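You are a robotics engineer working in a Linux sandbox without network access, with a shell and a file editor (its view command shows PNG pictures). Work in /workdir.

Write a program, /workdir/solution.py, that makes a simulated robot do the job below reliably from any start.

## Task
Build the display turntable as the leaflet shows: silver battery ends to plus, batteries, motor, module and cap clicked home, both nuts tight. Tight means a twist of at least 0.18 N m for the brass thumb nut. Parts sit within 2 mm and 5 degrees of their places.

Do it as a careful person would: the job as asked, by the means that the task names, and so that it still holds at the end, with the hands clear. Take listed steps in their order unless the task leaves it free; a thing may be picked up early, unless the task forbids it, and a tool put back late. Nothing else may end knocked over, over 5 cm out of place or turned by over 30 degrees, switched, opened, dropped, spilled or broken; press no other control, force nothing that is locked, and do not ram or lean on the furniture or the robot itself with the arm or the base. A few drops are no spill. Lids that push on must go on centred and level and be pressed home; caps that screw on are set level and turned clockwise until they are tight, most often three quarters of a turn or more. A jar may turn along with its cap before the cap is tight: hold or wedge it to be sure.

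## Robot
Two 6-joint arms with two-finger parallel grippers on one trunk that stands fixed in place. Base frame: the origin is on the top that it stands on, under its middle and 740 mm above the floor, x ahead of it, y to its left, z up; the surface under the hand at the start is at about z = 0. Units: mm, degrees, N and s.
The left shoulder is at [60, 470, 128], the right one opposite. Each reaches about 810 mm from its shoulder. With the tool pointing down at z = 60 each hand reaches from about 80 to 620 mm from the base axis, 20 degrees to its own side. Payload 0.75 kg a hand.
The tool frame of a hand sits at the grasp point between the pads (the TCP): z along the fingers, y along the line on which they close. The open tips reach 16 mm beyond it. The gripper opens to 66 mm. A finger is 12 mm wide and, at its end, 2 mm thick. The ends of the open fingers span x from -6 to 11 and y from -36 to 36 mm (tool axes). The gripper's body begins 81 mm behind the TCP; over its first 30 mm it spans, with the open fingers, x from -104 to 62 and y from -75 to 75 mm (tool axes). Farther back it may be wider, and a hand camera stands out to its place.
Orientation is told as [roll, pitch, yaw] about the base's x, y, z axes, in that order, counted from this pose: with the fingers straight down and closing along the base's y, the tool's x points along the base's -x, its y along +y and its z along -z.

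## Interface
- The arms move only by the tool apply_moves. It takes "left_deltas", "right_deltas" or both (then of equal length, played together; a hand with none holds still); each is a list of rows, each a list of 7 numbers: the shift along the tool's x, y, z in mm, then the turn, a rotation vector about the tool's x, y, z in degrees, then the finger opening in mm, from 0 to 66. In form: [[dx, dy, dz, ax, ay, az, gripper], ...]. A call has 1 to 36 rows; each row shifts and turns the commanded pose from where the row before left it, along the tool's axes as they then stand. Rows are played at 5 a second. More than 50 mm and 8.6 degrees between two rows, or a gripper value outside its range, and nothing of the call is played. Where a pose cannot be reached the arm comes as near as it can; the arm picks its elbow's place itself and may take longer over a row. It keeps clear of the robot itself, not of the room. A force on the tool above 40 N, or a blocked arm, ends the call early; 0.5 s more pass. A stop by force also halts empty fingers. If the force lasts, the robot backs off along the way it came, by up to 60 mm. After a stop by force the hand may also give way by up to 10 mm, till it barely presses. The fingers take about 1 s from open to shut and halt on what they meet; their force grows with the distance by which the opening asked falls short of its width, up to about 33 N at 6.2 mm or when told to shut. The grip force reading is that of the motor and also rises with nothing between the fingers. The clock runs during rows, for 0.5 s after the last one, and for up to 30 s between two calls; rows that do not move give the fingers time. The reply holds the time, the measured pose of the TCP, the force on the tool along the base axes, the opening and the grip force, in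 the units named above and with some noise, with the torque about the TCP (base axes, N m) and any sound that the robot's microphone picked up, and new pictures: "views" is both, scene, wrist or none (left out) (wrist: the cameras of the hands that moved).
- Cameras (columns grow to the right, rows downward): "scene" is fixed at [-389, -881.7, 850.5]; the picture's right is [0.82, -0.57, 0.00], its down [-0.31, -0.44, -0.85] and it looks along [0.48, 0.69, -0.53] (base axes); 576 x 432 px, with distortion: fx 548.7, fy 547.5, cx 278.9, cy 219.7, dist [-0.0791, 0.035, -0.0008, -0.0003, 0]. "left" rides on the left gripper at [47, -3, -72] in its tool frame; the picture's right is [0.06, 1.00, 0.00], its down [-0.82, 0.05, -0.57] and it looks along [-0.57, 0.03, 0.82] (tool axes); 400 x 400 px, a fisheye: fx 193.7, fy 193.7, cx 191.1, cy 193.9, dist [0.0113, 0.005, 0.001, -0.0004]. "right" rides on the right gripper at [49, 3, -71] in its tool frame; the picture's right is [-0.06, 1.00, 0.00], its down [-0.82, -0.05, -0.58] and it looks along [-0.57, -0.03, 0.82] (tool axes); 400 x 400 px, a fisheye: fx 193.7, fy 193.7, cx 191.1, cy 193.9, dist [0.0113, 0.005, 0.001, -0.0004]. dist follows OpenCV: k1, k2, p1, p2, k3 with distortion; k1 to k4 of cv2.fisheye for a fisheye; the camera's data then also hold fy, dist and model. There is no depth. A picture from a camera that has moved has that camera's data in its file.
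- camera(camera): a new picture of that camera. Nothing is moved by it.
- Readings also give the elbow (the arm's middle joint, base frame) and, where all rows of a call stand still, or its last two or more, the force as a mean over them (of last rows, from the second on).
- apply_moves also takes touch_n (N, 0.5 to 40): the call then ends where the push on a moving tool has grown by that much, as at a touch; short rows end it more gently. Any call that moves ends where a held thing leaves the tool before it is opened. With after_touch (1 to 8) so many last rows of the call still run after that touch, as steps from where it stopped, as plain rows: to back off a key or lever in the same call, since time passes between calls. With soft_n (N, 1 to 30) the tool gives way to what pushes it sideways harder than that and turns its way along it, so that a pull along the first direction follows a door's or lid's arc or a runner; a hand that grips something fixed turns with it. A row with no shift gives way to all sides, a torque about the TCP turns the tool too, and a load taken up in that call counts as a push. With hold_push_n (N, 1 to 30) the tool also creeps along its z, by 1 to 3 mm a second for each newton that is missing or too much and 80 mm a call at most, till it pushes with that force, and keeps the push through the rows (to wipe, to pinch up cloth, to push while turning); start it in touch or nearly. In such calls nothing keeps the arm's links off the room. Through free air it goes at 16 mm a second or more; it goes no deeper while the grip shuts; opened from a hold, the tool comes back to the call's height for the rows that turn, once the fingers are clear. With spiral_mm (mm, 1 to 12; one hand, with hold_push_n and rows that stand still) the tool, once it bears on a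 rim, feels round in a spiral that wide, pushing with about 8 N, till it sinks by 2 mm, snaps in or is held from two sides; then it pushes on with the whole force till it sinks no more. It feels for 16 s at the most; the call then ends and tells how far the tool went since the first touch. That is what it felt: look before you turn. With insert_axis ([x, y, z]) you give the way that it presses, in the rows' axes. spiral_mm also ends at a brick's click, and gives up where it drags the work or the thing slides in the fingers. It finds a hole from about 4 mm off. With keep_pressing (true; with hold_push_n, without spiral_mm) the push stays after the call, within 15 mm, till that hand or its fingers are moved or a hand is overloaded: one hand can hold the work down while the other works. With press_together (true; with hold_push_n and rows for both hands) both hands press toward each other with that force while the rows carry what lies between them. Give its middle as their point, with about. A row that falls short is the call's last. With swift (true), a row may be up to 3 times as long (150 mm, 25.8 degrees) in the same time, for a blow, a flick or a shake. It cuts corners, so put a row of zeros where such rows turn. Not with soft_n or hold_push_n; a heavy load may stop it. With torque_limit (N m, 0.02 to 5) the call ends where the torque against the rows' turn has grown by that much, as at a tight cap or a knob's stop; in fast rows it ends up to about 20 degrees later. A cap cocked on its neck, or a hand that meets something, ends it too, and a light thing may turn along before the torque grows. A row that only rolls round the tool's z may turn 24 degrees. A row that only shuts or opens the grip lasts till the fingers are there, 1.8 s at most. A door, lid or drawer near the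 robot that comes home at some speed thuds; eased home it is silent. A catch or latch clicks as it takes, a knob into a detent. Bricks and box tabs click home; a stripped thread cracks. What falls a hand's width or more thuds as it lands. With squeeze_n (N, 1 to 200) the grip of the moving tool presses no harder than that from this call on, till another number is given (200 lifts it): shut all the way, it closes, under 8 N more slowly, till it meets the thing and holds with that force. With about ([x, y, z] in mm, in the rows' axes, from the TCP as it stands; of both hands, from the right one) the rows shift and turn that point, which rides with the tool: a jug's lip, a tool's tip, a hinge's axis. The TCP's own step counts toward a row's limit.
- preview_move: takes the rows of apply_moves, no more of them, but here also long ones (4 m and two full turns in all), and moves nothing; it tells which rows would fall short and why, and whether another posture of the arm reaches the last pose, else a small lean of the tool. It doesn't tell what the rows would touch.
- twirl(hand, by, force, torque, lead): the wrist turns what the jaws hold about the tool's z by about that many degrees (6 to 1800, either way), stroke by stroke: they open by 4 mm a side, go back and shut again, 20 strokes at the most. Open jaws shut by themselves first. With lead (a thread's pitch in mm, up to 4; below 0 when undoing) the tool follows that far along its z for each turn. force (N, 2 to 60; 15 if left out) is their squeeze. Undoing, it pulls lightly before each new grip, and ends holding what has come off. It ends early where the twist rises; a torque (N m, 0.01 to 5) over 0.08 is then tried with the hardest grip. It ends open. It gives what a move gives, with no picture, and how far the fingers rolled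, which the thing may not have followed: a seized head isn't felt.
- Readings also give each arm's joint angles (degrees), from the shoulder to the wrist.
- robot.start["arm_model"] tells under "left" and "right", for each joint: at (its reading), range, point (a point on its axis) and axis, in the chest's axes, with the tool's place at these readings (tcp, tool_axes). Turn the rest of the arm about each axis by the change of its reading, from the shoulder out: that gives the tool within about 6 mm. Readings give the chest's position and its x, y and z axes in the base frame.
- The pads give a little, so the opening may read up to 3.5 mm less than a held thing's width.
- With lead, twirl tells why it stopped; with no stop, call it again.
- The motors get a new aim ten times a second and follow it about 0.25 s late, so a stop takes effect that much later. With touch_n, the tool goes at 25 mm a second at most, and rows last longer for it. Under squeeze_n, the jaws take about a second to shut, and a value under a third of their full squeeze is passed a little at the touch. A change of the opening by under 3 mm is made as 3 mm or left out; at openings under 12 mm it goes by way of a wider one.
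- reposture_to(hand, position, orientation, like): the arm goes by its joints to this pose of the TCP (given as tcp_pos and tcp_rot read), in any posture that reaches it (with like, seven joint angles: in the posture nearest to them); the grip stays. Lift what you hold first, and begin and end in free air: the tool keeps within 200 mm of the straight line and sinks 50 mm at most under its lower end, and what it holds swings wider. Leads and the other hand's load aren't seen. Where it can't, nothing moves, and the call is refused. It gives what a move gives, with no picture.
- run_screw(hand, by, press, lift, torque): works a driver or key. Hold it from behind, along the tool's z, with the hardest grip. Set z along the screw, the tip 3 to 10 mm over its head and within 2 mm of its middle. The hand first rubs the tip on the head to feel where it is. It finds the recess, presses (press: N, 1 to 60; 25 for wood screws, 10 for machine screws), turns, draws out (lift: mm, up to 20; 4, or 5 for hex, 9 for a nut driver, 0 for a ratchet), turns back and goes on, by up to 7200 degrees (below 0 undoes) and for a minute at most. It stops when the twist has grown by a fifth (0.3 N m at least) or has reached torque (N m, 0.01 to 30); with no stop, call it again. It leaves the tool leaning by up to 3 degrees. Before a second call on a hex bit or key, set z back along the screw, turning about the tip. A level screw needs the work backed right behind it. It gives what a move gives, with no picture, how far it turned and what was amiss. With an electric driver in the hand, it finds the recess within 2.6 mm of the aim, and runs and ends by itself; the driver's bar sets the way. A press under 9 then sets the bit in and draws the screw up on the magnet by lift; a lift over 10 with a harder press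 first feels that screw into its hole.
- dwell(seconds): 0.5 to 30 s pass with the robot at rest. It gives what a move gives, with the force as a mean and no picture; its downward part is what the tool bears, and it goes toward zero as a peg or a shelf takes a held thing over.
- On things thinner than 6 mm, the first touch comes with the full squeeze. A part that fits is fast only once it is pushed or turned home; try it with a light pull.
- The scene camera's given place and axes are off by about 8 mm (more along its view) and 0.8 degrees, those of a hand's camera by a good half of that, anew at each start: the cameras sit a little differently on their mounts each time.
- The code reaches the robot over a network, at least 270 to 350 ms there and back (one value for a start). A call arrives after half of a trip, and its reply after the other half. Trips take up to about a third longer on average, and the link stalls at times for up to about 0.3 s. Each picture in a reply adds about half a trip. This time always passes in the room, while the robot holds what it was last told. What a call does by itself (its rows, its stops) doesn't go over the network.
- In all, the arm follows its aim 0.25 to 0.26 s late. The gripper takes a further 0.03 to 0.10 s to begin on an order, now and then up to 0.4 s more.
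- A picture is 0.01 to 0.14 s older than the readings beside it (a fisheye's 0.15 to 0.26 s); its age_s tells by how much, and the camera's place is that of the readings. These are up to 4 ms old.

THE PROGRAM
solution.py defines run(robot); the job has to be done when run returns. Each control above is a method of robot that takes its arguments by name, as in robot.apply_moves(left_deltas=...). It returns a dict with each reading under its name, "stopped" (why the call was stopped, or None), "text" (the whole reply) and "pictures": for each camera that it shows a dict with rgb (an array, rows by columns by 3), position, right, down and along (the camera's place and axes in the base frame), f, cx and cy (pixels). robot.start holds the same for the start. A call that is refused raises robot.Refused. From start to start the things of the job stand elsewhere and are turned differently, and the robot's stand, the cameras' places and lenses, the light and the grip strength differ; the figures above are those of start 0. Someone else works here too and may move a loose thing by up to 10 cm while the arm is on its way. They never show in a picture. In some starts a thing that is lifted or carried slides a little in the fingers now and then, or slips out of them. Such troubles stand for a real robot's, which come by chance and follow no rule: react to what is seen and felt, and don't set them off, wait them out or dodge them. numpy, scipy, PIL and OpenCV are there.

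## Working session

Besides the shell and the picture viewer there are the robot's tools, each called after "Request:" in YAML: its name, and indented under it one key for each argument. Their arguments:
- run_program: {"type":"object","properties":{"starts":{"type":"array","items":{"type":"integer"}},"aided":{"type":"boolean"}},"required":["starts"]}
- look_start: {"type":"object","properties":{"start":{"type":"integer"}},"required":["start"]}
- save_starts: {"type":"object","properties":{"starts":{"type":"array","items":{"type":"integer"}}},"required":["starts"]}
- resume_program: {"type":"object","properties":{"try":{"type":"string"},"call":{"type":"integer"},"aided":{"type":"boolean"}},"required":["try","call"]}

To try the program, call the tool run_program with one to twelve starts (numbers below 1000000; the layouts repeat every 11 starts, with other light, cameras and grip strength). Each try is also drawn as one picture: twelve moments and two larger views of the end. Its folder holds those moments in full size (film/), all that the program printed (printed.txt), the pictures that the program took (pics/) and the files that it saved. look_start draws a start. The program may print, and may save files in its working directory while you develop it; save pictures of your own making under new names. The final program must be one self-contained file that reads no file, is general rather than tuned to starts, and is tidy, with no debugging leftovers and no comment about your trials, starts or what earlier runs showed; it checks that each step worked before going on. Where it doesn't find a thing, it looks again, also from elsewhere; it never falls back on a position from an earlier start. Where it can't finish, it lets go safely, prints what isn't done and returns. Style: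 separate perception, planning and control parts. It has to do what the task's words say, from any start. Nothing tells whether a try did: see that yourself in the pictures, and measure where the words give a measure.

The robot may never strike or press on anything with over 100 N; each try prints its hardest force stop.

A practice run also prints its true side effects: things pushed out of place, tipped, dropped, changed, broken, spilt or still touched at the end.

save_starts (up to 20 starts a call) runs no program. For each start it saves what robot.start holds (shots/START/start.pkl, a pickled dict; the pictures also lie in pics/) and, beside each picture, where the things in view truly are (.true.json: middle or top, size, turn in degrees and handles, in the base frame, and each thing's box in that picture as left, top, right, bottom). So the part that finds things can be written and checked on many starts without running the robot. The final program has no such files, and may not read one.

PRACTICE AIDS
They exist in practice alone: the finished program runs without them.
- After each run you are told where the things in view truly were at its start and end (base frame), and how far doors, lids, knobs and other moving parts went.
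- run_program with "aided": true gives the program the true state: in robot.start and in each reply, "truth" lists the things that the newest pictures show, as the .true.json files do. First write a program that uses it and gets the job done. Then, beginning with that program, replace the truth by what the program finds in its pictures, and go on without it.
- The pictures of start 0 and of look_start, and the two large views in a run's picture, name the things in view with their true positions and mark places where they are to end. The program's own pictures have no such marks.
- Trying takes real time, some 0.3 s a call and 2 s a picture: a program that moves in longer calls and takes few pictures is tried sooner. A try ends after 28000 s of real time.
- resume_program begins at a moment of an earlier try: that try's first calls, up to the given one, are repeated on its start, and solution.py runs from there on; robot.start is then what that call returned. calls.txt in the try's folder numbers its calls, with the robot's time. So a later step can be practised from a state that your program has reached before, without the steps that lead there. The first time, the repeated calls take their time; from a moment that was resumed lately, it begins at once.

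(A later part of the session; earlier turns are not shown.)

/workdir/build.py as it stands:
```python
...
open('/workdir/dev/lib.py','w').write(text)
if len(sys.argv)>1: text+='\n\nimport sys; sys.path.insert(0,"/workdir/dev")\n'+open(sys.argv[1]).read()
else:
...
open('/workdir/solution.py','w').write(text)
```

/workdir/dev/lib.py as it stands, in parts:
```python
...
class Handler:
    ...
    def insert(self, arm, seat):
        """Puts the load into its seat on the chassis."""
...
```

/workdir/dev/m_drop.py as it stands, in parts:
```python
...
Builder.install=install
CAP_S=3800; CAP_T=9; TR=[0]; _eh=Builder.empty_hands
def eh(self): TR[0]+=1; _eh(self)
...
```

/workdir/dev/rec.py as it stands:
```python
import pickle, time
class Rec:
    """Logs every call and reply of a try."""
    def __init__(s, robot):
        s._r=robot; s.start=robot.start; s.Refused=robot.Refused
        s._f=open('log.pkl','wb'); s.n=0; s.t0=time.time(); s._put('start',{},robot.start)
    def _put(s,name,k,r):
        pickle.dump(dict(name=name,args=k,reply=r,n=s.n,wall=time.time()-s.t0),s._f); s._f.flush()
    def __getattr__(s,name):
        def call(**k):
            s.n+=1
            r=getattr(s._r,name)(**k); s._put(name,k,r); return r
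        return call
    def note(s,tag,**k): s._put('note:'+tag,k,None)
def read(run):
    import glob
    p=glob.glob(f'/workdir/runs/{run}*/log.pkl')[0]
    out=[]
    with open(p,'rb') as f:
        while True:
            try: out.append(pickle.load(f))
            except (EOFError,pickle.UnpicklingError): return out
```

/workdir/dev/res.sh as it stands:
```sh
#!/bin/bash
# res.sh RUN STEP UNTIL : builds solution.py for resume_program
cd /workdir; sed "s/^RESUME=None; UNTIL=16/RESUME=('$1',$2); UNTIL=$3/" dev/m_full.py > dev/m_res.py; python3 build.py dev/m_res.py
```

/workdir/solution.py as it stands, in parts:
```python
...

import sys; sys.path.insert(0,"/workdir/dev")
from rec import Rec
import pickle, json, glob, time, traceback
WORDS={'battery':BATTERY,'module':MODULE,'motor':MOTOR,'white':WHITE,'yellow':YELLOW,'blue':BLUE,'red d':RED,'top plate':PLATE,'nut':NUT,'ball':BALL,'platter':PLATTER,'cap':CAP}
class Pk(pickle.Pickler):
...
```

```bash
cd /workdir && cat src/60_crew.py && sed -i 's/CAP_S=3800; CAP_T=9/CAP_S=5200; CAP_T=16/' dev/m_full.py && python3 build.py dev/m_full.py && cd dev && cat simall.sh && (time ./simall.sh 0) 2>&1 | tail -20
```

```text
class Crew:
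    """Both arms in the workplace: one works while the other keeps out of its way."""

    def __init__(self, robot):
        self.arms = [Arm(robot, side) for side in ("left", "right")]
        self.workplace = None

    def nearest(self, point):
        return min(self.arms, key=lambda arm: length(point - arm.chain.shoulder))

    def get_clear(self, arm, opening):
        """Lifts a hand till it is in free air, with its fingers as they are and at that opening."""
        widest = max(opening, arm.width)
        heights = np.arange(0, 121, 15)
        height = next((up for up in heights if loaded_clearance(
            self.workplace, arm, moved(arm.hand, up * Z), widest) > (4 if arm.knows_aim else 15)), heights[-1])
        if height:
            arm.rise(height)
        if not arm.knows_aim:
            with suppress(arm.robot.Refused):
                arm.reposture(arm.aim)

    def move(self, arm, goal, opening=None, look=False):
        opening = arm.opening if opening is None else opening
        self.get_clear(arm, opening)
        return arm.follow(plan_travel(self.workplace, arm, goal, opening), opening, look)

    def park(self, arm):
        if length((arm.hand - rest_pose(arm))[:3, 3]) > 50:
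            self.move(arm, rest_pose(arm))

    def travel(self, arm, goal, opening=None, look=False):
        for other in self.arms:
            if other is not arm:
                self.park(other)
        return self.move(arm, goal, opening, look)

    def view(self, arm, point, offset, roll, lean=(0, 0, 0)):
        """A list with a picture of a point, or an empty one if the arm cannot get there."""
        hand = viewpoint(self.workplace, arm, point, np.array(offset, float), roll, np.array(lean, float))
        try:
            return [] if hand is None else [self.travel(arm, hand, 66, look=True)]
        except Trouble as trouble:
            log("  no view", trouble)
            return []

    def close_views(self, arm, point, distance):
        """Pictures of a point from two sides, with the hand about so far from it."""
        roll = np.clip(roll_of(arm, arm.hand), -90, 90)
        offsets = [(30, 0, distance), (0, 0, distance - 15)] if distance > 100 else [(0, 0, distance), (10, 0, distance - 15)]
        pictures = self.view(arm, point, offsets[0], roll)
        for side in (-np.copysign(1, roll), np.copysign(1, roll)):
            if len(pictures) < 2:
                pictures += self.view(arm, point, offsets[1], roll + 85 * side)
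        if not pictures:
            raise Trouble(f"the {arm.side} arm gets no view of {point.round()}")
        return pictures


class Scout:
    """Takes the cameras round the workplace and keeps the knowledge of it up to date."""

    # Views of the chassis that tell most about an arm: roll, distance and lean.
    CALIBRATION_VIEWS = [(0, 150, (0, 0, 0)), (70, 140, (0, 0, 0)), (140, 140, (0, 0, 0)),
                         (30, 170, (0, 14, 0)), (0, 130, (20, 0, 0)), (0, 130, (-20, 0, 0)),
                         (-30, 120, (0, -24, 0)), (-70, 140, (0, 0, 0)), (-140, 140, (0, 0, 0))]

    def __init__(self, crew):
        self.crew = crew
        self.staggers = itertools.cycle((0.0, 1.0, -1.0, 0.5))

    @property
    def workplace(self):
        return self.crew.workplace

    def get_bearings(self):
        """Calibrates both arms on the chassis and gives them one frame."""
        left, right = self.crew.arms
        for arm in (left, right):
            self._learn_fingers(arm, arm.picture())
            arm.reposture(arm.solve(rest_pose(arm)))
        for arm in (right, left):
            self._calibrate(arm)
        right.chain.relocate(left.calibration.chassis @ inverse(right.calibration.chassis))

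    @staticmethod
    def _learn_fingers(arm, picture):
        fit = find_fingers(picture)
        if fit:
            arm.calibration.add_fingers(picture, fit)
            arm.calibration.solve()

    def _calibrate(self, arm):
        calibration, side = arm.calibration, np.sign(arm.chain.shoulder[1])
        self._learn_fingers(arm, arm.play([], 66, still=3, look=True))
        for x, y in ((340, 90), (330, 20), (260, 60), (400, 160), (260, 160)):
            hand = aimed(arm, np.array([x, y * side, BOARD_TOP]), (35, 0, 200), 25 * side)
            while arm.chain.stretch(hand) > 0.97:
                hand = moved(hand, -10 * outward(arm, hand[:3, 3]))
            picture = arm.go(hand, look=True)
            fit = search_chassis(picture, chassis_guesses(picture))
            if fit:
                break
        else:
            raise Trouble(f"the {arm.side} hand's camera does not find the chassis")
        calibration.add_chassis(picture, fit)
        calibration.solve()
        for roll, distance, lean in self.CALIBRATION_VIEWS:
            self.crew.workplace = Workplace(calibration.chassis)
            for picture in self.crew.view(arm, carry(calibration.chassis, DECK * Z), (35, 0, distance), roll, lean):
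                if not calibration.finger_views:
                    self._learn_fingers(arm, picture)
                    picture.locate(calibration)
                fit = (search_chassis(picture, [calibration.chassis])
                       or search_chassis(picture, chassis_guesses(picture)))
                if fit:
                    calibration.add_chassis(picture, fit)
                    calibration.solve()
        log("calibrated", arm.side, calibration.values, len(calibration.chassis_views), len(calibration.finger_views))
        if len(calibration.chassis_views) < 4 or not calibration.finger_views:
            raise Trouble(f"the {arm.side} arm could not be calibrated")
        self.crew.workplace = Workplace(calibration.chassis)
        if arm.side == "right":
            self.crew.park(arm)

    def survey(self):
        """Looks over the whole bench for the parts that are still needed; returns the pictures."""
        stagger = next(self.staggers)
        points, pictures = survey_points(self.workplace, stagger), []
        for arm in self.crew.arms:
            for point, roll in points[::1 if arm.side == "left" else -1]:
                if self.crew.nearest(point) is arm:
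                    pictures += self.crew.view(arm, point, (20, 0, 155), roll)
        self.workplace.loose = []
        self.workplace.note(take_stock(self.workplace, pictures, [kind for kind, _ in LEAFLET]))
        log("SURVEY", len(pictures), [(p.kind.name, p.position.round().tolist(), round(p.score, 2)) for p in self.workplace.loose])
        return pictures

    def hunt(self, kind):
        """Searches the whole bench for a kind of part, however it lies."""
        pictures = self.survey()
        if not self.workplace.candidates(kind):
            self.workplace.note(find_strays(self.workplace, kind, pictures))

    def look_afresh(self, kind):
        """Searches the whole bench in case what was taken for a kind of part is something else."""
        former = self.workplace.candidates(kind)
        self.hunt(kind)
        if not self.workplace.candidates(kind):
            self.workplace.note(former)

    def look_around(self, kind, point):
        """Searches the surroundings of a point for a kind of part, however it lies."""
        arm, pictures = self.crew.nearest(point), []
        for roll in (-110, 0, 110):
            pictures += self.crew.view(arm, point, (-10, 0, 125), roll)
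        self.workplace.note(take_stock(self.workplace, pictures, [kind]))
        if sum(part.score > 0.45 for part in self.workplace.candidates(kind)) < self.workplace.needed(kind):
            self.workplace.note(find_strays(self.workplace, kind, pictures, point))

    def inspect(self, arm, part):
        """Takes a close look at a part and its neighbours; returns the part as it is now."""
        workplace, kind, spot = self.workplace, part.kind, part.middle
        pictures = self.crew.close_views(arm, part.position + kind.height * Z, kind.viewing_distance)
        kinds = {other.kind for other in workplace.loose if length(other.middle - spot) < 220}
        found = take_stock(workplace, pictures, kinds, spot)
        log("  inspect", arm.side, [(p.kind.name, p.position.round(1).tolist(), round(tilt_of(p.pose)), round(p.score, 2)) for p in found])

        def is_it(other):
            return other.kind is kind and length((other.middle - spot)[:2]) < 30

        workplace.forget(part)
        workplace.note([other for other in found if not is_it(other)])
        same = list(filter(is_it, found))
        score = max((other.score for other in same), default=0)
        if score < 0.55 and not (same and kind is BALL):
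            same += [stray for stray in find_strays(workplace, kind, pictures, spot)
                     if stray.score > score + 0.06 * (score > 0.47)]
        best = max(same, key=lambda other: other.score, default=None)
        if best:
            workplace.note([best])
        elif not any(other.kind is kind or other.overlaps(part) for other in found) and part.score > 0.45:
            self.look_around(kind, spot)
        if not best or not is_it(best):
            raise Trouble(f"the {kind.name} is not where it was seen")
        if kind is PLATTER:
            best.pose = best.pose @ square_turn(SQUARE_HOLE, best.pose, pictures)
        if kind is NUT or (kind is MODULE and best.has_tumbled):
            best.pose = right_way_round(best, pictures)
        if kind is CAP:
            self._tell_ends(arm, best, pictures)
        return best

    def _tell_ends(self, arm, part, pictures):
        """Finds out which end of a part is the underside, by looking for its hole."""
        reverse = shift(0, 0, part.kind.height) @ pose(turn(X * 180))
        is_lying = 65 < tilt_of(part.pose) < 115
        away = outward(arm, part.position)
        if part.pose[:3, 2] @ (away if is_lying else -Z) < 0:
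            part.pose = part.pose @ reverse
        if is_lying:
            pictures = self.crew.view(arm, part.position, (-25, 0, 35), wrap(heading(part.pose[:3, 2]) - heading(away)))
        if not any(shows_hole(part, picture) for picture in pictures):
            part.pose = part.pose @ reverse

    def check_chassis(self, pictures, hiders=()):
        """Follows small shifts of the chassis; tells whether it may still be about where it was."""
        fit = refit_chassis(self.workplace, pictures, hiders)
        if fit.score > 0.42 and fit.points > 120:
            self.workplace.move_chassis(fit.pose)
        return fit.score > 0.22 or fit.points < 200

    def sight_seat(self, arm, seat, picture):
        """Brings the chassis's pose up to date from a picture that a loaded hand took over a seat."""
        kind, hover = arm.load, arm.hand
        if kind is not PLATE and not self.check_chassis([picture], [(kind.shape, picture.hand @ arm.held)]):
            raise Misfit("the chassis is not where it was")
        if kind.post and not self._sight_post(arm, seat, picture):  # the load may hide it
            aside = within_reach(self.workplace, arm, moved(hover, -22 * unit(hover[:3, 0] * (X + Y))))
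            self._sight_post(arm, seat, self.crew.move(arm, aside, look=True))
            self.crew.move(arm, hover)

    def _sight_post(self, arm, seat, picture):
        kind, chassis = arm.load, self.workplace.chassis
        step = find_post(kind.post, chassis @ seat, picture, [(kind.shape, picture.hand @ arm.held)])
        if step is not None:
            self.workplace.move_chassis(moved(chassis, step))
        return step is not None

    def find_chassis_again(self):
        centre = carry(self.workplace.chassis, DECK * Z)
        for picture in self.crew.view(self.crew.nearest(centre), centre, (35, 0, 190), 0):
            fit = search_chassis(picture, [self.workplace.chassis, *chassis_guesses(picture)])
            if fit:
                self.workplace.move_chassis(levelled(fit.pose))

    def seat_error(self, arm, kind, seat):
        """The six-vector by which a part is off its seat, or None if a close look does not show it there."""
        top = carry(self.workplace.chassis @ seat, kind.height * Z)
        pictures = self.crew.close_views(arm, top, kind.viewing_distance)
        if not kind.is_large:
            self.check_chassis(pictures, [(kind.shape, self.workplace.chassis @ seat)])
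        return find_in_seat(self.workplace, kind, seat, pictures)

    def shaft_turn(self):
        """How the square that takes the platter is turned on the chassis."""
        gear = next(part for part in self.workplace.built if part.kind is RED)
        top = carry(gear.pose, 48 * Z)
        pictures = self.crew.close_views(self.crew.nearest(top), top, 32)
        self.check_chassis(pictures)
        square = gear.pose @ square_turn(SQUARE_SHAFT, gear.pose, pictures)
        return spin(heading((inverse(self.workplace.chassis) @ square)[:3, 0]))
#!/bin/bash
export OMP_NUM_THREADS=1 OPENBLAS_NUM_THREADS=1
timeout 560 python3 sim.py "range(0,11,2)" $1 > s0.txt 2>&1 &
timeout 560 python3 sim.py "range(1,11,2)" $1 > s1.txt 2>&1; wait; cat s0.txt s1.txt | grep -av '^ *$' | cut -c1-330
0 0 33s rows 6707 battery:l19/27w50->[115. 180.] module:l5/7 blue gear:r4/14 red gear:r5/0->[199. -45.] platter:r6/21 cap:r16/97->[189.  -8.] cap:r9/61->[196. -45.]
2 0 21s rows 5564 nut:r7/21 nut:l11/36
4 0 20s rows 5434 battery:l6/13 module:l7/17
6 0 24s rows 5502 battery:l8/18 ball:l7/21
8 0 29s rows 6413 battery:l8/14 blue gear:r5/0->[175. -30.] red gear:r5/0->[175. -30.] ball:l9/21 
  !  tight travel 79 [348. -72.  75.] [362. 111. 161.] 278 17 23
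   cap:r5/0->[187.   0.]
10 0 15s rows 5437 ball:l4/14 ball:l5/14
1 0 29s rows 6965 battery:l10/0w50->[163.  30.] battery:l8/0->[163.  30.] blue gear:l5/14 red gear:r5/0->[175.  15.] platter:r6/0->[127. -75.] cap:r5/0->[187.   0.]
3 0 26s rows 6142 battery:l9/7->[127. 135.] battery:l5/13 nut:l5/0->[187.   0.] ball:l5/14
5 0 21s rows 5764 battery:l7/18 nut:l6/0->[187.   0.]
7 0 21s rows 6614 blue gear:r5/0->[175.  15.] red gear:r5/0->[175.  15.] platter:r6/0->[127. -75.] cap:r5/0->[187.   0.]
9 0 30s rows 6609 module:l16/31->[139. 105.] blue gear:l5/14 red gear:r6/7->[175. -30.] nut:l8/20 platter:r6/0->[127. -75.] cap:r5/0->[187.   0.]

real	2m21.936s
user	4m27.147s
sys	0m0.268s
```

```bash
cd /workdir && cat > build.py <<'EOF'
"""build.py [dev_main.py]: concatenates src/*.py into solution.py and dev/lib.py.
With a dev main the log calls stay and the main is appended; without, the file is the tidy final one."""
import glob,re,sys
files=sorted(glob.glob('/workdir/src/*.py'))
text='\n\n'.join(open(f).read() for f in files)
open('/workdir/dev/lib.py','w').write(text)
if len(sys.argv)>1: text+='\n\nimport sys; sys.path.insert(0,"/workdir/dev")\n'+open(sys.argv[1]).read()
else:
    text='\n\n'.join(open(f).read() for f in files if '05_log' not in f)
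    text=re.sub(r'(?m)^ *log\(.*\n','',text)
    compile(text,'solution.py','exec')
open('/workdir/solution.py','w').write(text)
EOF
python3 build.py && wc -l solution.py && grep -n "[^.]log(" solution.py | head; awk 'length>120' solution.py | wc -l; cp solution.py /workdir/tidy_v16.py; python3 build.py dev/m_full.py
```

```text
2696 solution.py
775:# Hues as log(red / green) + i log(blue / green), counted from the mat's; with the least
3
```

Request:
run_program:
  starts: [121,132,143,154,115,116,117,118,119,120,122,123]
  aided: true

```text
start 121: the program ran to its end; ended at 2276 s after 1134 calls; force stops 0; side effects: none; picture: runs/047_start121/film.png
truly, at the start (base frame, mm): white gear middle [213.0, -245.0, 17.0], turned -90.0 degrees; yellow gear middle [210.0, -42.0, 17.0], turned 170.0 degrees; blue gear middle [283.0, -176.0, 17.0], turned 153.0 degrees; red drive gear middle [288.0, -263.0, 39.0], turned -123.0 degrees; clear top plate middle [373.0, 385.0, 18.0], turned -90.0 degrees; steel ball middle [249.0, 297.0, 17.0], turned 125.0 degrees; steel ball middle [262.0, 229.0, 17.0], turned -174.0 degrees; steel ball middle [180.0, 25.0, 17.0], turned -162.0 degrees; black platter middle [468.0, -258.0, 18.0], turned -87.0 degrees; green battery middle [209.0, 522.0, 7.0], turned -12.0 degrees; green battery middle [189.0, 285.0, 17.0], turned -1.0 degrees; brass thumb nut middle [241.0, 411.0, 17.0], turned -171.0 degrees; brass thumb nut middle [183.0, 188.0, 17.0], turned -92.0 degrees; round motor middle [224.0, 340.0, 22.0], turned 77.0 degrees; speed module middle [158.0, 120.0, 17.0], turned -134.0 degrees; silver centre cap middle [476.0, -141.0, 11.0], turned 87.0 degrees
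truly, at the end (base frame, mm): clear top plate middle [313.0, 111.0, 76.0], turned -90.0 degrees; black platter middle [313.0, 110.0, 95.0], turned -76.0 degrees; brass thumb nut middle [255.0, 188.0, 79.0], turned 100.0 degrees; brass thumb nut middle [371.0, 32.0, 79.0], turned -113.0 degrees; silver centre cap middle [313.0, 110.0, 111.0], turned 77.0 degrees; yellow paint bottle middle [331.0, -594.0, 41.0], turned -90.0 degrees; needle oil bottle middle [275.0, -594.0, 31.0], turned -90.0 degrees; small colour cup middle [389.0, -594.0, 24.0], turned -90.0 degrees; green paint bottle middle [331.0, -652.0, 41.0], turned -90.0 degrees; cleaner bottle middle [331.0, -710.0, 44.0], turned -90.0 degrees; airbrush middle [268.0, -720.0, 17.0], turned -90.0 degrees; airbrush project board middle [411.0, -710.0, 5.0], turned -90.0 degrees; red paint bottle middle [331.0, -768.0, 41.0], turned -90.0 degrees; airbrush caddy middle [502.0, -710.0, 21.0], turned -90.0 degrees; turntable chassis middle [313.0, 110.0, 47.0], turned -90.0 degrees; turntable project board middle [313.0, 110.0, 7.0], turned -90.0 degrees
Trying again: the blue gear is not where it was seen.
Trying again: the blue gear is not where it was seen.
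Trying again: the ball is not where it was seen.

start 132: the program ran to its end; ended at 2286 s after 1352 calls; force stops 0; side effects: none; picture: runs/047_start132/film.png
truly, at the start (base frame, mm): white gear middle [213.0, -245.0, 17.0], turned -90.0 degrees; yellow gear middle [210.0, -42.0, 17.0], turned 170.0 degrees; blue gear middle [283.0, -176.0, 17.0], turned 153.0 degrees; red drive gear middle [288.0, -263.0, 39.0], turned -123.0 degrees; clear top plate middle [373.0, 385.0, 18.0], turned -90.0 degrees; steel ball middle [249.0, 297.0, 17.0], turned 125.0 degrees; steel ball middle [262.0, 229.0, 17.0], turned -174.0 degrees; steel ball middle [180.0, 25.0, 17.0], turned -162.0 degrees; black platter middle [468.0, -258.0, 18.0], turned -87.0 degrees; green battery middle [209.0, 522.0, 7.0], turned -12.0 degrees; green battery middle [189.0, 285.0, 17.0], turned -2.0 degrees; brass thumb nut middle [241.0, 411.0, 17.0], turned -171.0 degrees; brass thumb nut middle [183.0, 188.0, 17.0], turned -92.0 degrees; round motor middle [224.0, 340.0, 22.0], turned 77.0 degrees; speed module middle [158.0, 120.0, 17.0], turned -134.0 degrees; silver centre cap middle [476.0, -141.0, 11.0], turned 87.0 degrees
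truly, at the end (base frame, mm): clear top plate middle [313.0, 110.0, 76.0], turned -91.0 degrees; black platter middle [313.0, 110.0, 95.0], turned -64.0 degrees; brass thumb nut middle [255.0, 188.0, 79.0], turned 115.0 degrees; brass thumb nut middle [371.0, 32.0, 79.0], turned -135.0 degrees; silver centre cap middle [313.0, 110.0, 111.0], turned -70.0 degrees; yellow paint bottle middle [331.0, -594.0, 41.0], turned -90.0 degrees; needle oil bottle middle [275.0, -594.0, 31.0], turned -90.0 degrees; small colour cup middle [389.0, -594.0, 24.0], turned -90.0 degrees; green paint bottle middle [331.0, -652.0, 41.0], turned -90.0 degrees; cleaner bottle middle [331.0, -710.0, 44.0], turned -90.0 degrees; airbrush middle [267.0, -720.0, 17.0], turned -90.0 degrees; airbrush project board middle [411.0, -710.0, 5.0], turned -90.0 degrees; red paint bottle middle [331.0, -768.0, 41.0], turned -90.0 degrees; airbrush caddy middle [502.0, -710.0, 21.0], turned -90.0 degrees; turntable chassis middle [313.0, 110.0, 47.0], turned -90.0 degrees; turntable project board middle [313.0, 110.0, 7.0], turned -90.0 degrees
Trying again: the left arm stopped: stopped in row 3 (left hand): the held thing left the tool; the commanded pose is now the measured one.
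Trying again: no way to grip the battery is free.
Trying again: the left arm stopped: stopped in row 3 (left hand): the held thing left the tool; the commanded pose is now the measured one.
Trying again: the red gear is not where it was seen.
Trying again: the ball is not where it was seen.

start 143: the program ran to its end; ended at 2318 s after 1156 calls; force stops 0; side effects: none; picture: runs/047_start143/film.png
truly, at the start (base frame, mm): white gear middle [213.0, -245.0, 17.0], turned -90.0 degrees; yellow gear middle [210.0, -42.0, 17.0], turned 170.0 degrees; blue gear middle [283.0, -176.0, 17.0], turned 153.0 degrees; red drive gear middle [288.0, -263.0, 39.0], turned -123.0 degrees; clear top plate middle [373.0, 385.0, 18.0], turned -90.0 degrees; steel ball middle [249.0, 297.0, 17.0], turned 125.0 degrees; steel ball middle [262.0, 229.0, 17.0], turned -174.0 degrees; steel ball middle [180.0, 25.0, 17.0], turned -162.0 degrees; black platter middle [468.0, -258.0, 18.0], turned -87.0 degrees; green battery middle [209.0, 522.0, 7.0], turned -12.0 degrees; green battery middle [189.0, 285.0, 17.0], turned -2.0 degrees; brass thumb nut middle [241.0, 411.0, 17.0], turned -171.0 degrees; brass thumb nut middle [183.0, 188.0, 17.0], turned -92.0 degrees; round motor middle [224.0, 340.0, 22.0], turned 77.0 degrees; speed module middle [158.0, 120.0, 17.0], turned -134.0 degrees; silver centre cap middle [476.0, -141.0, 11.0], turned 87.0 degrees
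truly, at the end (base frame, mm): clear top plate middle [313.0, 110.0, 76.0], turned -91.0 degrees; black platter middle [313.0, 110.0, 95.0], turned -77.0 degrees; brass thumb nut middle [255.0, 188.0, 79.0], turned 116.0 degrees; brass thumb nut middle [371.0, 32.0, 79.0], turned -127.0 degrees; silver centre cap middle [313.0, 110.0, 111.0], turned 78.0 degrees; yellow paint bottle middle [331.0, -594.0, 41.0], turned -90.0 degrees; needle oil bottle middle [275.0, -594.0, 31.0], turned -90.0 degrees; small colour cup middle [389.0, -594.0, 24.0], turned -90.0 degrees; green paint bottle middle [331.0, -652.0, 41.0], turned -90.0 degrees; cleaner bottle middle [331.0, -710.0, 44.0], turned -90.0 degrees; airbrush middle [267.0, -720.0, 17.0], turned -90.0 degrees; airbrush project board middle [411.0, -710.0, 5.0], turned -90.0 degrees; red paint bottle middle [331.0, -768.0, 41.0], turned -90.0 degrees; airbrush caddy middle [502.0, -710.0, 21.0], turned -90.0 degrees; turntable chassis middle [313.0, 110.0, 47.0], turned -90.0 degrees; turntable project board middle [313.0, 110.0, 7.0], turned -90.0 degrees
Trying again: the blue gear has moved.
Trying again: the blue gear is not where it was seen.
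Trying again: the ball is not where it was seen.

start 154: the program ran to its end; ended at 2305 s after 1190 calls; force stops 0; side effects: none; picture: runs/047_start154/film.png
truly, at the start (base frame, mm): white gear middle [213.0, -245.0, 17.0], turned -90.0 degrees; yellow gear middle [210.0, -42.0, 17.0], turned 170.0 degrees; blue gear middle [283.0, -176.0, 17.0], turned 153.0 degrees; red drive gear middle [288.0, -263.0, 39.0], turned -123.0 degrees; clear top plate middle [373.0, 385.0, 18.0], turned -90.0 degrees; steel ball middle [249.0, 297.0, 17.0], turned 125.0 degrees; steel ball middle [262.0, 229.0, 17.0], turned -174.0 degrees; steel ball middle [180.0, 25.0, 17.0], turned -162.0 degrees; black platter middle [468.0, -258.0, 18.0], turned -87.0 degrees; green battery middle [209.0, 522.0, 7.0], turned -12.0 degrees; green battery middle [189.0, 285.0, 17.0], turned -2.0 degrees; brass thumb nut middle [241.0, 411.0, 17.0], turned -171.0 degrees; brass thumb nut middle [183.0, 188.0, 17.0], turned -92.0 degrees; round motor middle [224.0, 340.0, 22.0], turned 77.0 degrees; speed module middle [158.0, 120.0, 17.0], turned -134.0 degrees; silver centre cap middle [476.0, -141.0, 11.0], turned 87.0 degrees
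truly, at the end (base frame, mm): clear top plate middle [312.0, 110.0, 76.0], turned -90.0 degrees; black platter middle [313.0, 110.0, 95.0], turned 15.0 degrees; brass thumb nut middle [255.0, 188.0, 79.0], turned 117.0 degrees; brass thumb nut middle [371.0, 32.0, 79.0], turned -125.0 degrees; silver centre cap middle [313.0, 110.0, 111.0], turned 72.0 degrees; yellow paint bottle middle [331.0, -594.0, 41.0], turned -90.0 degrees; needle oil bottle middle [275.0, -594.0, 31.0], turned -90.0 degrees; small colour cup middle [389.0, -594.0, 24.0], turned -90.0 degrees; green paint bottle middle [331.0, -652.0, 41.0], turned -90.0 degrees; cleaner bottle middle [331.0, -710.0, 44.0], turned -90.0 degrees; airbrush middle [267.0, -720.0, 17.0], turned -90.0 degrees; airbrush project board middle [411.0, -710.0, 5.0], turned -90.0 degrees; red paint bottle middle [331.0, -768.0, 41.0], turned -90.0 degrees; airbrush caddy middle [502.0, -710.0, 21.0], turned -90.0 degrees; turntable chassis middle [313.0, 110.0, 47.0], turned -90.0 degrees; turntable project board middle [313.0, 110.0, 7.0], turned -90.0 degrees
Trying again: the left arm stopped: stopped in row 3 (left hand): the held thing left the tool; the commanded pose is now the measured one.
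Trying again: the left arm stopped: stopped in row 9 (left hand): the held thing left the tool; the commanded pose is now the measured one.
Trying again: the platter has moved.
Trying again: the platter is not where it was seen.

start 115: the program ran to its end; ended at 2088 s after 1209 calls; force stops 0; side effects: none; picture: runs/047_start115/film.png
truly, at the start (base frame, mm): white gear middle [243.0, -73.0, 17.0], turned -168.0 degrees; yellow gear middle [208.0, -146.0, 15.0], turned -131.0 degrees; blue gear middle [337.0, -271.0, 17.0], turned -20.0 degrees; red drive gear middle [351.0, -141.0, 39.0], turned -39.0 degrees; clear top plate middle [460.0, 339.0, 18.0], turned 178.0 degrees; steel ball middle [260.0, 63.0, 17.0], turned -13.0 degrees; steel ball middle [314.0, 145.0, 17.0], turned 155.0 degrees; steel ball middle [346.0, 161.0, 17.0], turned 14.0 degrees; black platter middle [505.0, -367.0, 19.0], turned 18.0 degrees; green battery middle [280.0, 284.0, 17.0], turned -148.0 degrees; green battery middle [214.0, 396.0, 17.0], turned -137.0 degrees; brass thumb nut middle [237.0, 263.0, 17.0], turned -41.0 degrees; brass thumb nut middle [214.0, 159.0, 17.0], turned 102.0 degrees; round motor middle [250.0, 100.0, 22.0], turned -91.0 degrees; speed module middle [279.0, 422.0, 9.0], turned -3.0 degrees; silver centre cap middle [265.0, -400.0, 11.0], turned -20.0 degrees
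truly, at the end (base frame, mm): white gear middle [334.0, -30.0, 47.0], turned -169.0 degrees; yellow gear middle [361.0, -44.0, 52.0], turned 115.0 degrees; red drive gear middle [363.0, 11.0, 84.0], turned -25.0 degrees; clear top plate middle [363.0, 10.0, 76.0], turned -90.0 degrees; steel ball middle [337.0, -34.0, 80.0], turned -44.0 degrees; steel ball middle [336.0, 55.0, 80.0], turned 169.0 degrees; steel ball middle [414.0, 10.0, 80.0], turned -3.0 degrees; black platter middle [362.0, 11.0, 95.0], turned 65.0 degrees; brass thumb nut middle [420.0, -68.0, 79.0], turned -141.0 degrees; brass thumb nut middle [305.0, 88.0, 79.0], turned 72.0 degrees; silver centre cap middle [363.0, 11.0, 111.0], turned 128.0 degrees; yellow paint bottle middle [381.0, -694.0, 41.0], turned -90.0 degrees; needle oil bottle middle [325.0, -694.0, 31.0], turned -90.0 degrees; small colour cup middle [439.0, -694.0, 24.0], turned -90.0 degrees; green paint bottle middle [381.0, -752.0, 41.0], turned -90.0 degrees; cleaner bottle middle [381.0, -810.0, 44.0], turned -90.0 degrees

start 116: the program ran to its end; ended at 2091 s after 1435 calls; force stops 0; side effects: none; picture: runs/047_start116/film.png
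truly, at the start (base frame, mm): white gear middle [205.0, -433.0, 17.0], turned 127.0 degrees; yellow gear middle [234.0, -191.0, 17.0], turned 45.0 degrees; blue gear middle [213.0, -310.0, 17.0], turned -90.0 degrees; red drive gear middle [342.0, -391.0, 39.0], turned -25.0 degrees; clear top plate middle [373.0, 235.0, 18.0], turned -90.0 degrees; steel ball middle [278.0, 359.0, 17.0], turned -75.0 degrees; steel ball middle [168.0, 334.0, 17.0], turned 150.0 degrees; steel ball middle [152.0, -33.0, 7.0], turned 77.0 degrees; black platter middle [368.0, -265.0, 19.0], turned -90.0 degrees; green battery middle [209.0, 267.0, 17.0], turned 175.0 degrees; green battery middle [225.0, 334.0, 17.0], turned 92.0 degrees; brass thumb nut middle [305.0, 97.0, 17.0], turned -41.0 degrees; brass thumb nut middle [200.0, -119.0, 17.0], turned 120.0 degrees; round motor middle [185.0, 88.0, 22.0], turned 16.0 degrees; speed module middle [179.0, 174.0, 19.0], turned 167.0 degrees; silver centre cap middle [457.0, -413.0, 17.0], turned 50.0 degrees
truly, at the end (base frame, mm): white gear middle [283.0, -80.0, 47.0], turned 172.0 degrees; yellow gear middle [311.0, -94.0, 52.0], turned 42.0 degrees; red drive gear middle [312.0, -40.0, 84.0], turned -1.0 degrees; clear top plate middle [312.0, -40.0, 76.0], turned -91.0 degrees; steel ball middle [286.0, 6.0, 80.0], turned -89.0 degrees; steel ball middle [285.0, -84.0, 80.0], turned -15.0 degrees; steel ball middle [363.0, -41.0, 80.0], turned 137.0 degrees; black platter middle [312.0, -40.0, 95.0], turned -91.0 degrees; brass thumb nut middle [254.0, 38.0, 79.0], turned -43.0 degrees; brass thumb nut middle [369.0, -119.0, 79.0], turned 124.0 degrees; silver centre cap middle [312.0, -40.0, 111.0], turned 95.0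 degrees; yellow paint bottle middle [331.0, -744.0, 41.0], turned -90.0 degrees; needle oil bottle middle [275.0, -744.0, 31.0], turned -90.0 degrees; small colour cup middle [389.0, -744.0, 24.0], turned -90.0 degrees; green paint bottle middle [331.0, -802.0, 41.0], turned -90.0 degrees
Trying again: the red gear has moved.
Trying again: the red gear is not where it was seen.

start 117: the program ran to its end; ended at 2421 s after 1184 calls; force stops 1, the hardest at 40 N; side effects: none; picture: runs/047_start117/film.png
truly, at the start (base frame, mm): white gear middle [270.0, -298.0, 15.0], turned -121.0 degrees; yellow gear middle [224.0, -137.0, 17.0], turned -127.0 degrees; blue gear middle [257.0, -219.0, 17.0], turned -113.0 degrees; red drive gear middle [401.0, -243.0, 39.0], turned 79.0 degrees; clear top plate middle [493.0, 419.0, 18.0], turned -173.0 degrees; steel ball middle [252.0, 285.0, 17.0], turned 171.0 degrees; steel ball middle [220.0, 277.0, 17.0], turned 20.0 degrees; steel ball middle [240.0, 30.0, 17.0], turned 88.0 degrees; black platter middle [418.0, -115.0, 19.0], turned -90.0 degrees; green battery middle [304.0, 553.0, 7.0], turned -148.0 degrees; green battery middle [309.0, 425.0, 17.0], turned -6.0 degrees; brass thumb nut middle [220.0, 323.0, 17.0], turned -65.0 degrees; brass thumb nut middle [278.0, -47.0, 17.0], turned -43.0 degrees; round motor middle [219.0, 453.0, 22.0], turned 105.0 degrees; speed module middle [361.0, 249.0, 19.0], turned -105.0 degrees; silver centre cap middle [496.0, -242.0, 17.0], turned -69.0 degrees
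truly, at the end (base frame, mm): yellow gear middle [361.0, 56.0, 52.0], turned -130.0 degrees; clear top plate middle [362.0, 111.0, 76.0], turned -90.0 degrees; black platter middle [362.0, 110.0, 95.0], turned -20.0 degrees; brass thumb nut middle [304.0, 189.0, 79.0], turned -88.0 degrees; brass thumb nut middle [420.0, 32.0, 79.0], turned -76.0 degrees; silver centre cap middle [363.0, 111.0, 111.0], turned 4.0 degrees; yellow paint bottle middle [381.0, -594.0, 41.0], turned -90.0 degrees; needle oil bottle middle [325.0, -594.0, 31.0], turned -90.0 degrees; small colour cup middle [439.0, -594.0, 24.0], turned -90.0 degrees; green paint bottle middle [381.0, -652.0, 41.0], turned -90.0 degrees; cleaner bottle middle [381.0, -710.0, 44.0], turned -90.0 degrees; airbrush middle [318.0, -720.0, 17.0], turned -90.0 degrees; airbrush project board middle [461.0, -710.0, 5.0], turned -90.0 degrees; red paint bottle middle [381.0, -768.0, 41.0], turned -90.0 degrees; turntable chassis middle [362.0, 111.0, 47.0], turned -90.0 degrees; turntable project board middle [363.0, 110.0, 7.0], turned -90.0 degrees
Trying again: the left arm stopped: stopped in row 7 (left hand): the held thing left the tool; the commanded pose is now the measured one.
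Trying again: the nut is not where it was seen.
Trying again: the right arm stopped: stopped in row 7 (right hand): the held thing left the tool; the commanded pose is now the measured one.

start 118: the program ran to its end; ended at 2534 s after 1395 calls; force stops 0; side effects: none; picture: runs/047_start118/film.png
truly, at the start (base frame, mm): white gear middle [286.0, -273.0, 17.0], turned 76.0 degrees; yellow gear middle [202.0, -33.0, 14.0], turned 154.0 degrees; blue gear middle [508.0, -254.0, 17.0], turned -112.0 degrees; red drive gear middle [382.0, -266.0, 39.0], turned 158.0 degrees; clear top plate middle [496.0, 440.0, 18.0], turned 3.0 degrees; steel ball middle [235.0, 426.0, 17.0], turned 172.0 degrees; steel ball middle [113.0, 144.0, 7.0], turned -82.0 degrees; steel ball middle [206.0, 240.0, 7.0], turned 117.0 degrees; black platter middle [347.0, -72.0, 19.0], turned 88.0 degrees; green battery middle [325.0, 249.0, 17.0], turned 3.0 degrees; green battery middle [251.0, 567.0, 7.0], turned 168.0 degrees; brass thumb nut middle [217.0, 186.0, 17.0], turned 124.0 degrees; brass thumb nut middle [285.0, 370.0, 17.0], turned -91.0 degrees; round motor middle [258.0, 259.0, 22.0], turned 104.0 degrees; speed module middle [228.0, 315.0, 19.0], turned -50.0 degrees; silver centre cap middle [271.0, -208.0, 17.0], turned -104.0 degrees
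truly, at the end (base frame, mm): white gear middle [335.0, 70.0, 47.0], turned 88.0 degrees; yellow gear middle [362.0, 55.0, 52.0], turned 51.0 degrees; clear top plate middle [363.0, 110.0, 76.0], turned -90.0 degrees; black platter middle [363.0, 110.0, 95.0], turned 141.0 degrees; brass thumb nut middle [305.0, 188.0, 79.0], turned 112.0 degrees; brass thumb nut middle [421.0, 32.0, 79.0], turned -150.0 degrees; round motor middle [326.0, 100.0, 33.0], turned 119.0 degrees; silver centre cap middle [363.0, 110.0, 111.0], turned -59.0 degrees; yellow paint bottle middle [381.0, -594.0, 41.0], turned -90.0 degrees; needle oil bottle middle [325.0, -594.0, 31.0], turned -90.0 degrees; small colour cup middle [439.0, -594.0, 24.0], turned -90.0 degrees; green paint bottle middle [381.0, -652.0, 41.0], turned -90.0 degrees; cleaner bottle middle [381.0, -710.0, 44.0], turned -90.0 degrees; airbrush middle [318.0, -720.0, 17.0], turned -90.0 degrees; airbrush project board middle [461.0, -710.0, 5.0], turned -90.0 degrees; red paint bottle middle [381.0, -768.0, 41.0], turned -90.0 degrees
Trying again: the motor has not stayed in its seat.

start 119: the program ran to its end; ended at 2146 s after 1025 calls; force stops 0; side effects: none; picture: runs/047_start119/film.png
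truly, at the start (base frame, mm): white gear middle [284.0, -236.0, 17.0], turned 71.0 degrees; yellow gear middle [240.0, 6.0, 17.0], turned 96.0 degrees; blue gear middle [226.0, -135.0, 17.0], turned 89.0 degrees; red drive gear middle [356.0, -302.0, 37.0], turned 174.0 degrees; clear top plate middle [423.0, 385.0, 18.0], turned -90.0 degrees; steel ball middle [335.0, 241.0, 17.0], turned 148.0 degrees; steel ball middle [204.0, 87.0, 7.0], turned -14.0 degrees; steel ball middle [301.0, 235.0, 17.0], turned 162.0 degrees; black platter middle [418.0, -115.0, 19.0], turned -90.0 degrees; green battery middle [325.0, 470.0, 17.0], turned -81.0 degrees; green battery middle [223.0, 292.0, 17.0], turned 152.0 degrees; brass thumb nut middle [311.0, -20.0, 17.0], turned 33.0 degrees; brass thumb nut middle [206.0, 202.0, 12.0], turned 66.0 degrees; round motor middle [233.0, 354.0, 22.0], turned 126.0 degrees; speed module middle [207.0, 438.0, 16.0], turned -44.0 degrees; silver centre cap middle [434.0, -278.0, 17.0], turned -104.0 degrees
truly, at the end (base frame, mm): clear top plate middle [363.0, 110.0, 76.0], turned -91.0 degrees; black platter middle [363.0, 110.0, 95.0], turned 23.0 degrees; brass thumb nut middle [305.0, 188.0, 79.0], turned 54.0 degrees; brass thumb nut middle [420.0, 32.0, 79.0], turned 141.0 degrees; silver centre cap middle [363.0, 110.0, 112.0], turned -28.0 degrees; yellow paint bottle middle [381.0, -594.0, 41.0], turned -90.0 degrees; needle oil bottle middle [325.0, -594.0, 31.0], turned -90.0 degrees; small colour cup middle [439.0, -594.0, 24.0], turned -90.0 degrees; green paint bottle middle [381.0, -652.0, 41.0], turned -90.0 degrees; cleaner bottle middle [381.0, -710.0, 44.0], turned -90.0 degrees; airbrush middle [317.0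, -720.0, 17.0], turned -90.0 degrees; airbrush project board middle [461.0, -710.0, 5.0], turned -90.0 degrees; red paint bottle middle [381.0, -768.0, 41.0], turned -90.0 degrees; turntable chassis middle [363.0, 110.0, 47.0], turned -90.0 degrees; turntable project board middle [363.0, 110.0, 7.0], turned -90.0 degrees; airbrush caddy middle [552.0, -710.0, 21.0], turned -90.0 degrees

start 120: the program ran to its end; ended at 2032 s after 986 calls; force stops 0; side effects: none; picture: runs/047_start120/film.png
truly, at the start (base frame, mm): white gear middle [266.0, -382.0, 17.0], turned -93.0 degrees; yellow gear middle [181.0, -132.0, 17.0], turned -110.0 degrees; blue gear middle [171.0, -275.0, 17.0], turned -70.0 degrees; red drive gear middle [358.0, -399.0, 39.0], turned -70.0 degrees; clear top plate middle [360.0, 353.0, 18.0], turned 95.0 degrees; steel ball middle [438.0, 225.0, 17.0], turned -39.0 degrees; steel ball middle [270.0, 102.0, 17.0], turned 60.0 degrees; steel ball middle [232.0, 105.0, 17.0], turned 136.0 degrees; black platter middle [388.0, -279.0, 19.0], turned -179.0 degrees; green battery middle [211.0, 161.0, 17.0], turned 38.0 degrees; green battery middle [375.0, 206.0, 17.0], turned -89.0 degrees; brass thumb nut middle [165.0, 32.0, 17.0], turned -81.0 degrees; brass thumb nut middle [245.0, -262.0, 17.0], turned -60.0 degrees; round motor middle [309.0, 154.0, 22.0], turned 24.0 degrees; speed module middle [154.0, 198.0, 15.0], turned 169.0 degrees; silver centre cap middle [434.0, -413.0, 17.0], turned 171.0 degrees
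truly, at the end (base frame, mm): white gear middle [285.0, -80.0, 50.0], turned -63.0 degrees; yellow gear middle [312.0, -95.0, 52.0], turned -157.0 degrees; red drive gear middle [313.0, -40.0, 84.0], turned -24.0 degrees; clear top plate middle [313.0, -41.0, 76.0], turned -90.0 degrees; steel ball middle [288.0, 5.0, 80.0], turned -70.0 degrees; steel ball middle [366.0, -40.0, 80.0], turned 59.0 degrees; steel ball middle [288.0, -85.0, 80.0], turned 119.0 degrees; black platter middle [313.0, -39.0, 95.0], turned -114.0 degrees; brass thumb nut middle [255.0, 38.0, 79.0], turned -91.0 degrees; brass thumb nut middle [371.0, -118.0, 79.0], turned -84.0 degrees; silver centre cap middle [313.0, -40.0, 111.0], turned -144.0 degrees; yellow paint bottle middle [331.0, -744.0, 41.0], turned -90.0 degrees; small colour cup middle [389.0, -744.0, 24.0], turned -90.0 degrees; needle oil bottle middle [275.0, -744.0, 31.0], turned -90.0 degrees; green paint bottle middle [331.0, -802.0, 41.0], turned -90.0 degrees; turntable chassis middle [313.0, -40.0, 47.0], turned -90.0 degrees
Trying again: the motor is not where it was seen.
Trying again: the motor is not where it was seen.

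start 122: the program ran to its end; ended at 2174 s after 1029 calls; force stops 0; side effects: none; picture: runs/047_start122/film.png
truly, at the start (base frame, mm): white gear middle [517.0, -288.0, 16.0], turned 86.0 degrees; yellow gear middle [225.0, -63.0, 17.0], turned 19.0 degrees; blue gear middle [228.0, -137.0, 17.0], turned -9.0 degrees; red drive gear middle [382.0, -257.0, 39.0], turned -45.0 degrees; clear top plate middle [423.0, 385.0, 18.0], turned -90.0 degrees; steel ball middle [202.0, 93.0, 7.0], turned 99.0 degrees; steel ball middle [246.0, 240.0, 17.0], turned -90.0 degrees; steel ball middle [238.0, 303.0, 17.0], turned 110.0 degrees; black platter middle [418.0, -115.0, 19.0], turned -90.0 degrees; green battery middle [308.0, 249.0, 17.0], turned 150.0 degrees; green battery middle [203.0, 197.0, 7.0], turned -88.0 degrees; brass thumb nut middle [257.0, 140.0, 17.0], turned -126.0 degrees; brass thumb nut middle [288.0, -100.0, 17.0], turned 127.0 degrees; round motor middle [247.0, 410.0, 22.0], turned -13.0 degrees; speed module middle [241.0, 18.0, 19.0], turned 39.0 degrees; silver centre cap middle [319.0, -154.0, 17.0], turned 151.0 degrees
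truly, at the end (base frame, mm): yellow gear middle [361.0, 56.0, 52.0], turned 35.0 degrees; clear top plate middle [362.0, 111.0, 76.0], turned -91.0 degrees; black platter middle [363.0, 110.0, 95.0], turned 30.0 degrees; brass thumb nut middle [305.0, 188.0, 79.0], turned 151.0 degrees; brass thumb nut middle [420.0, 32.0, 79.0], turned 83.0 degrees; silver centre cap middle [363.0, 110.0, 111.0], turned -149.0 degrees; yellow paint bottle middle [381.0, -594.0, 41.0], turned -90.0 degrees; needle oil bottle middle [325.0, -594.0, 31.0], turned -90.0 degrees; small colour cup middle [439.0, -594.0, 24.0], turned -90.0 degrees; green paint bottle middle [381.0, -652.0, 41.0], turned -90.0 degrees; cleaner bottle middle [381.0, -710.0, 44.0], turned -90.0 degrees; airbrush middle [317.0, -720.0, 17.0], turned -90.0 degrees; airbrush project board middle [461.0, -710.0, 5.0], turned -90.0 degrees; red paint bottle middle [381.0, -768.0, 41.0], turned -90.0 degrees; turntable chassis middle [362.0, 110.0, 47.0], turned -90.0 degrees; turntable project board middle [363.0, 110.0, 7.0], turned -90.0 degrees
Trying again: the red gear has moved.
Trying again: the nut is not where it was seen.

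start 123: the program ran to its end; ended at 1954 s after 988 calls; force stops 0; side effects: none; picture: runs/047_start123/film.png
truly, at the start (base frame, mm): white gear middle [272.0, -208.0, 17.0], turned -14.0 degrees; yellow gear middle [217.0, -131.0, 17.0], turned 87.0 degrees; blue gear middle [443.0, -332.0, 17.0], turned 150.0 degrees; red drive gear middle [358.0, -348.0, 39.0], turned -90.0 degrees; clear top plate middle [423.0, 285.0, 18.0], turned -90.0 degrees; steel ball middle [302.0, 315.0, 17.0], turned -150.0 degrees; steel ball middle [247.0, 137.0, 17.0], turned 128.0 degrees; steel ball middle [66.0, 220.0, 7.0], turned -81.0 degrees; black platter middle [418.0, -215.0, 19.0], turned -90.0 degrees; green battery middle [248.0, 458.0, 7.0], turned -1.0 degrees; green battery middle [255.0, 355.0, 17.0], turned -90.0 degrees; brass thumb nut middle [206.0, 75.0, 11.0], turned -21.0 degrees; brass thumb nut middle [205.0, -209.0, 11.0], turned 115.0 degrees; round motor middle [286.0, 229.0, 22.0], turned -134.0 degrees; speed module middle [383.0, 417.0, 16.0], turned 77.0 degrees; silver centre cap middle [501.0, -401.0, 11.0], turned 76.0 degrees
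truly, at the end (base frame, mm): white gear middle [334.0, -30.0, 47.0], turned 0.0 degrees; yellow gear middle [361.0, -44.0, 52.0], turned 83.0 degrees; red drive gear middle [362.0, 10.0, 84.0], turned -41.0 degrees; clear top plate middle [362.0, 9.0, 76.0], turned -90.0 degrees; steel ball middle [336.0, -35.0, 80.0], turned -165.0 degrees; steel ball middle [337.0, 55.0, 80.0], turned 37.0 degrees; steel ball middle [414.0, 10.0, 80.0], turned -60.0 degrees; black platter middle [362.0, 10.0, 95.0], turned -41.0 degrees; brass thumb nut middle [420.0, -68.0, 79.0], turned 22.0 degrees; brass thumb nut middle [305.0, 88.0, 79.0], turned -19.0 degrees; silver centre cap middle [362.0, 10.0, 111.0], turned -152.0 degrees; yellow paint bottle middle [381.0, -694.0, 41.0], turned -90.0 degrees; needle oil bottle middle [325.0, -694.0, 31.0], turned -90.0 degrees; small colour cup middle [439.0, -694.0, 24.0], turned -90.0 degrees; green paint bottle middle [381.0, -752.0, 41.0], turned -90.0 degrees; cleaner bottle middle [381.0, -810.0, 44.0], turned -90.0 degrees
```

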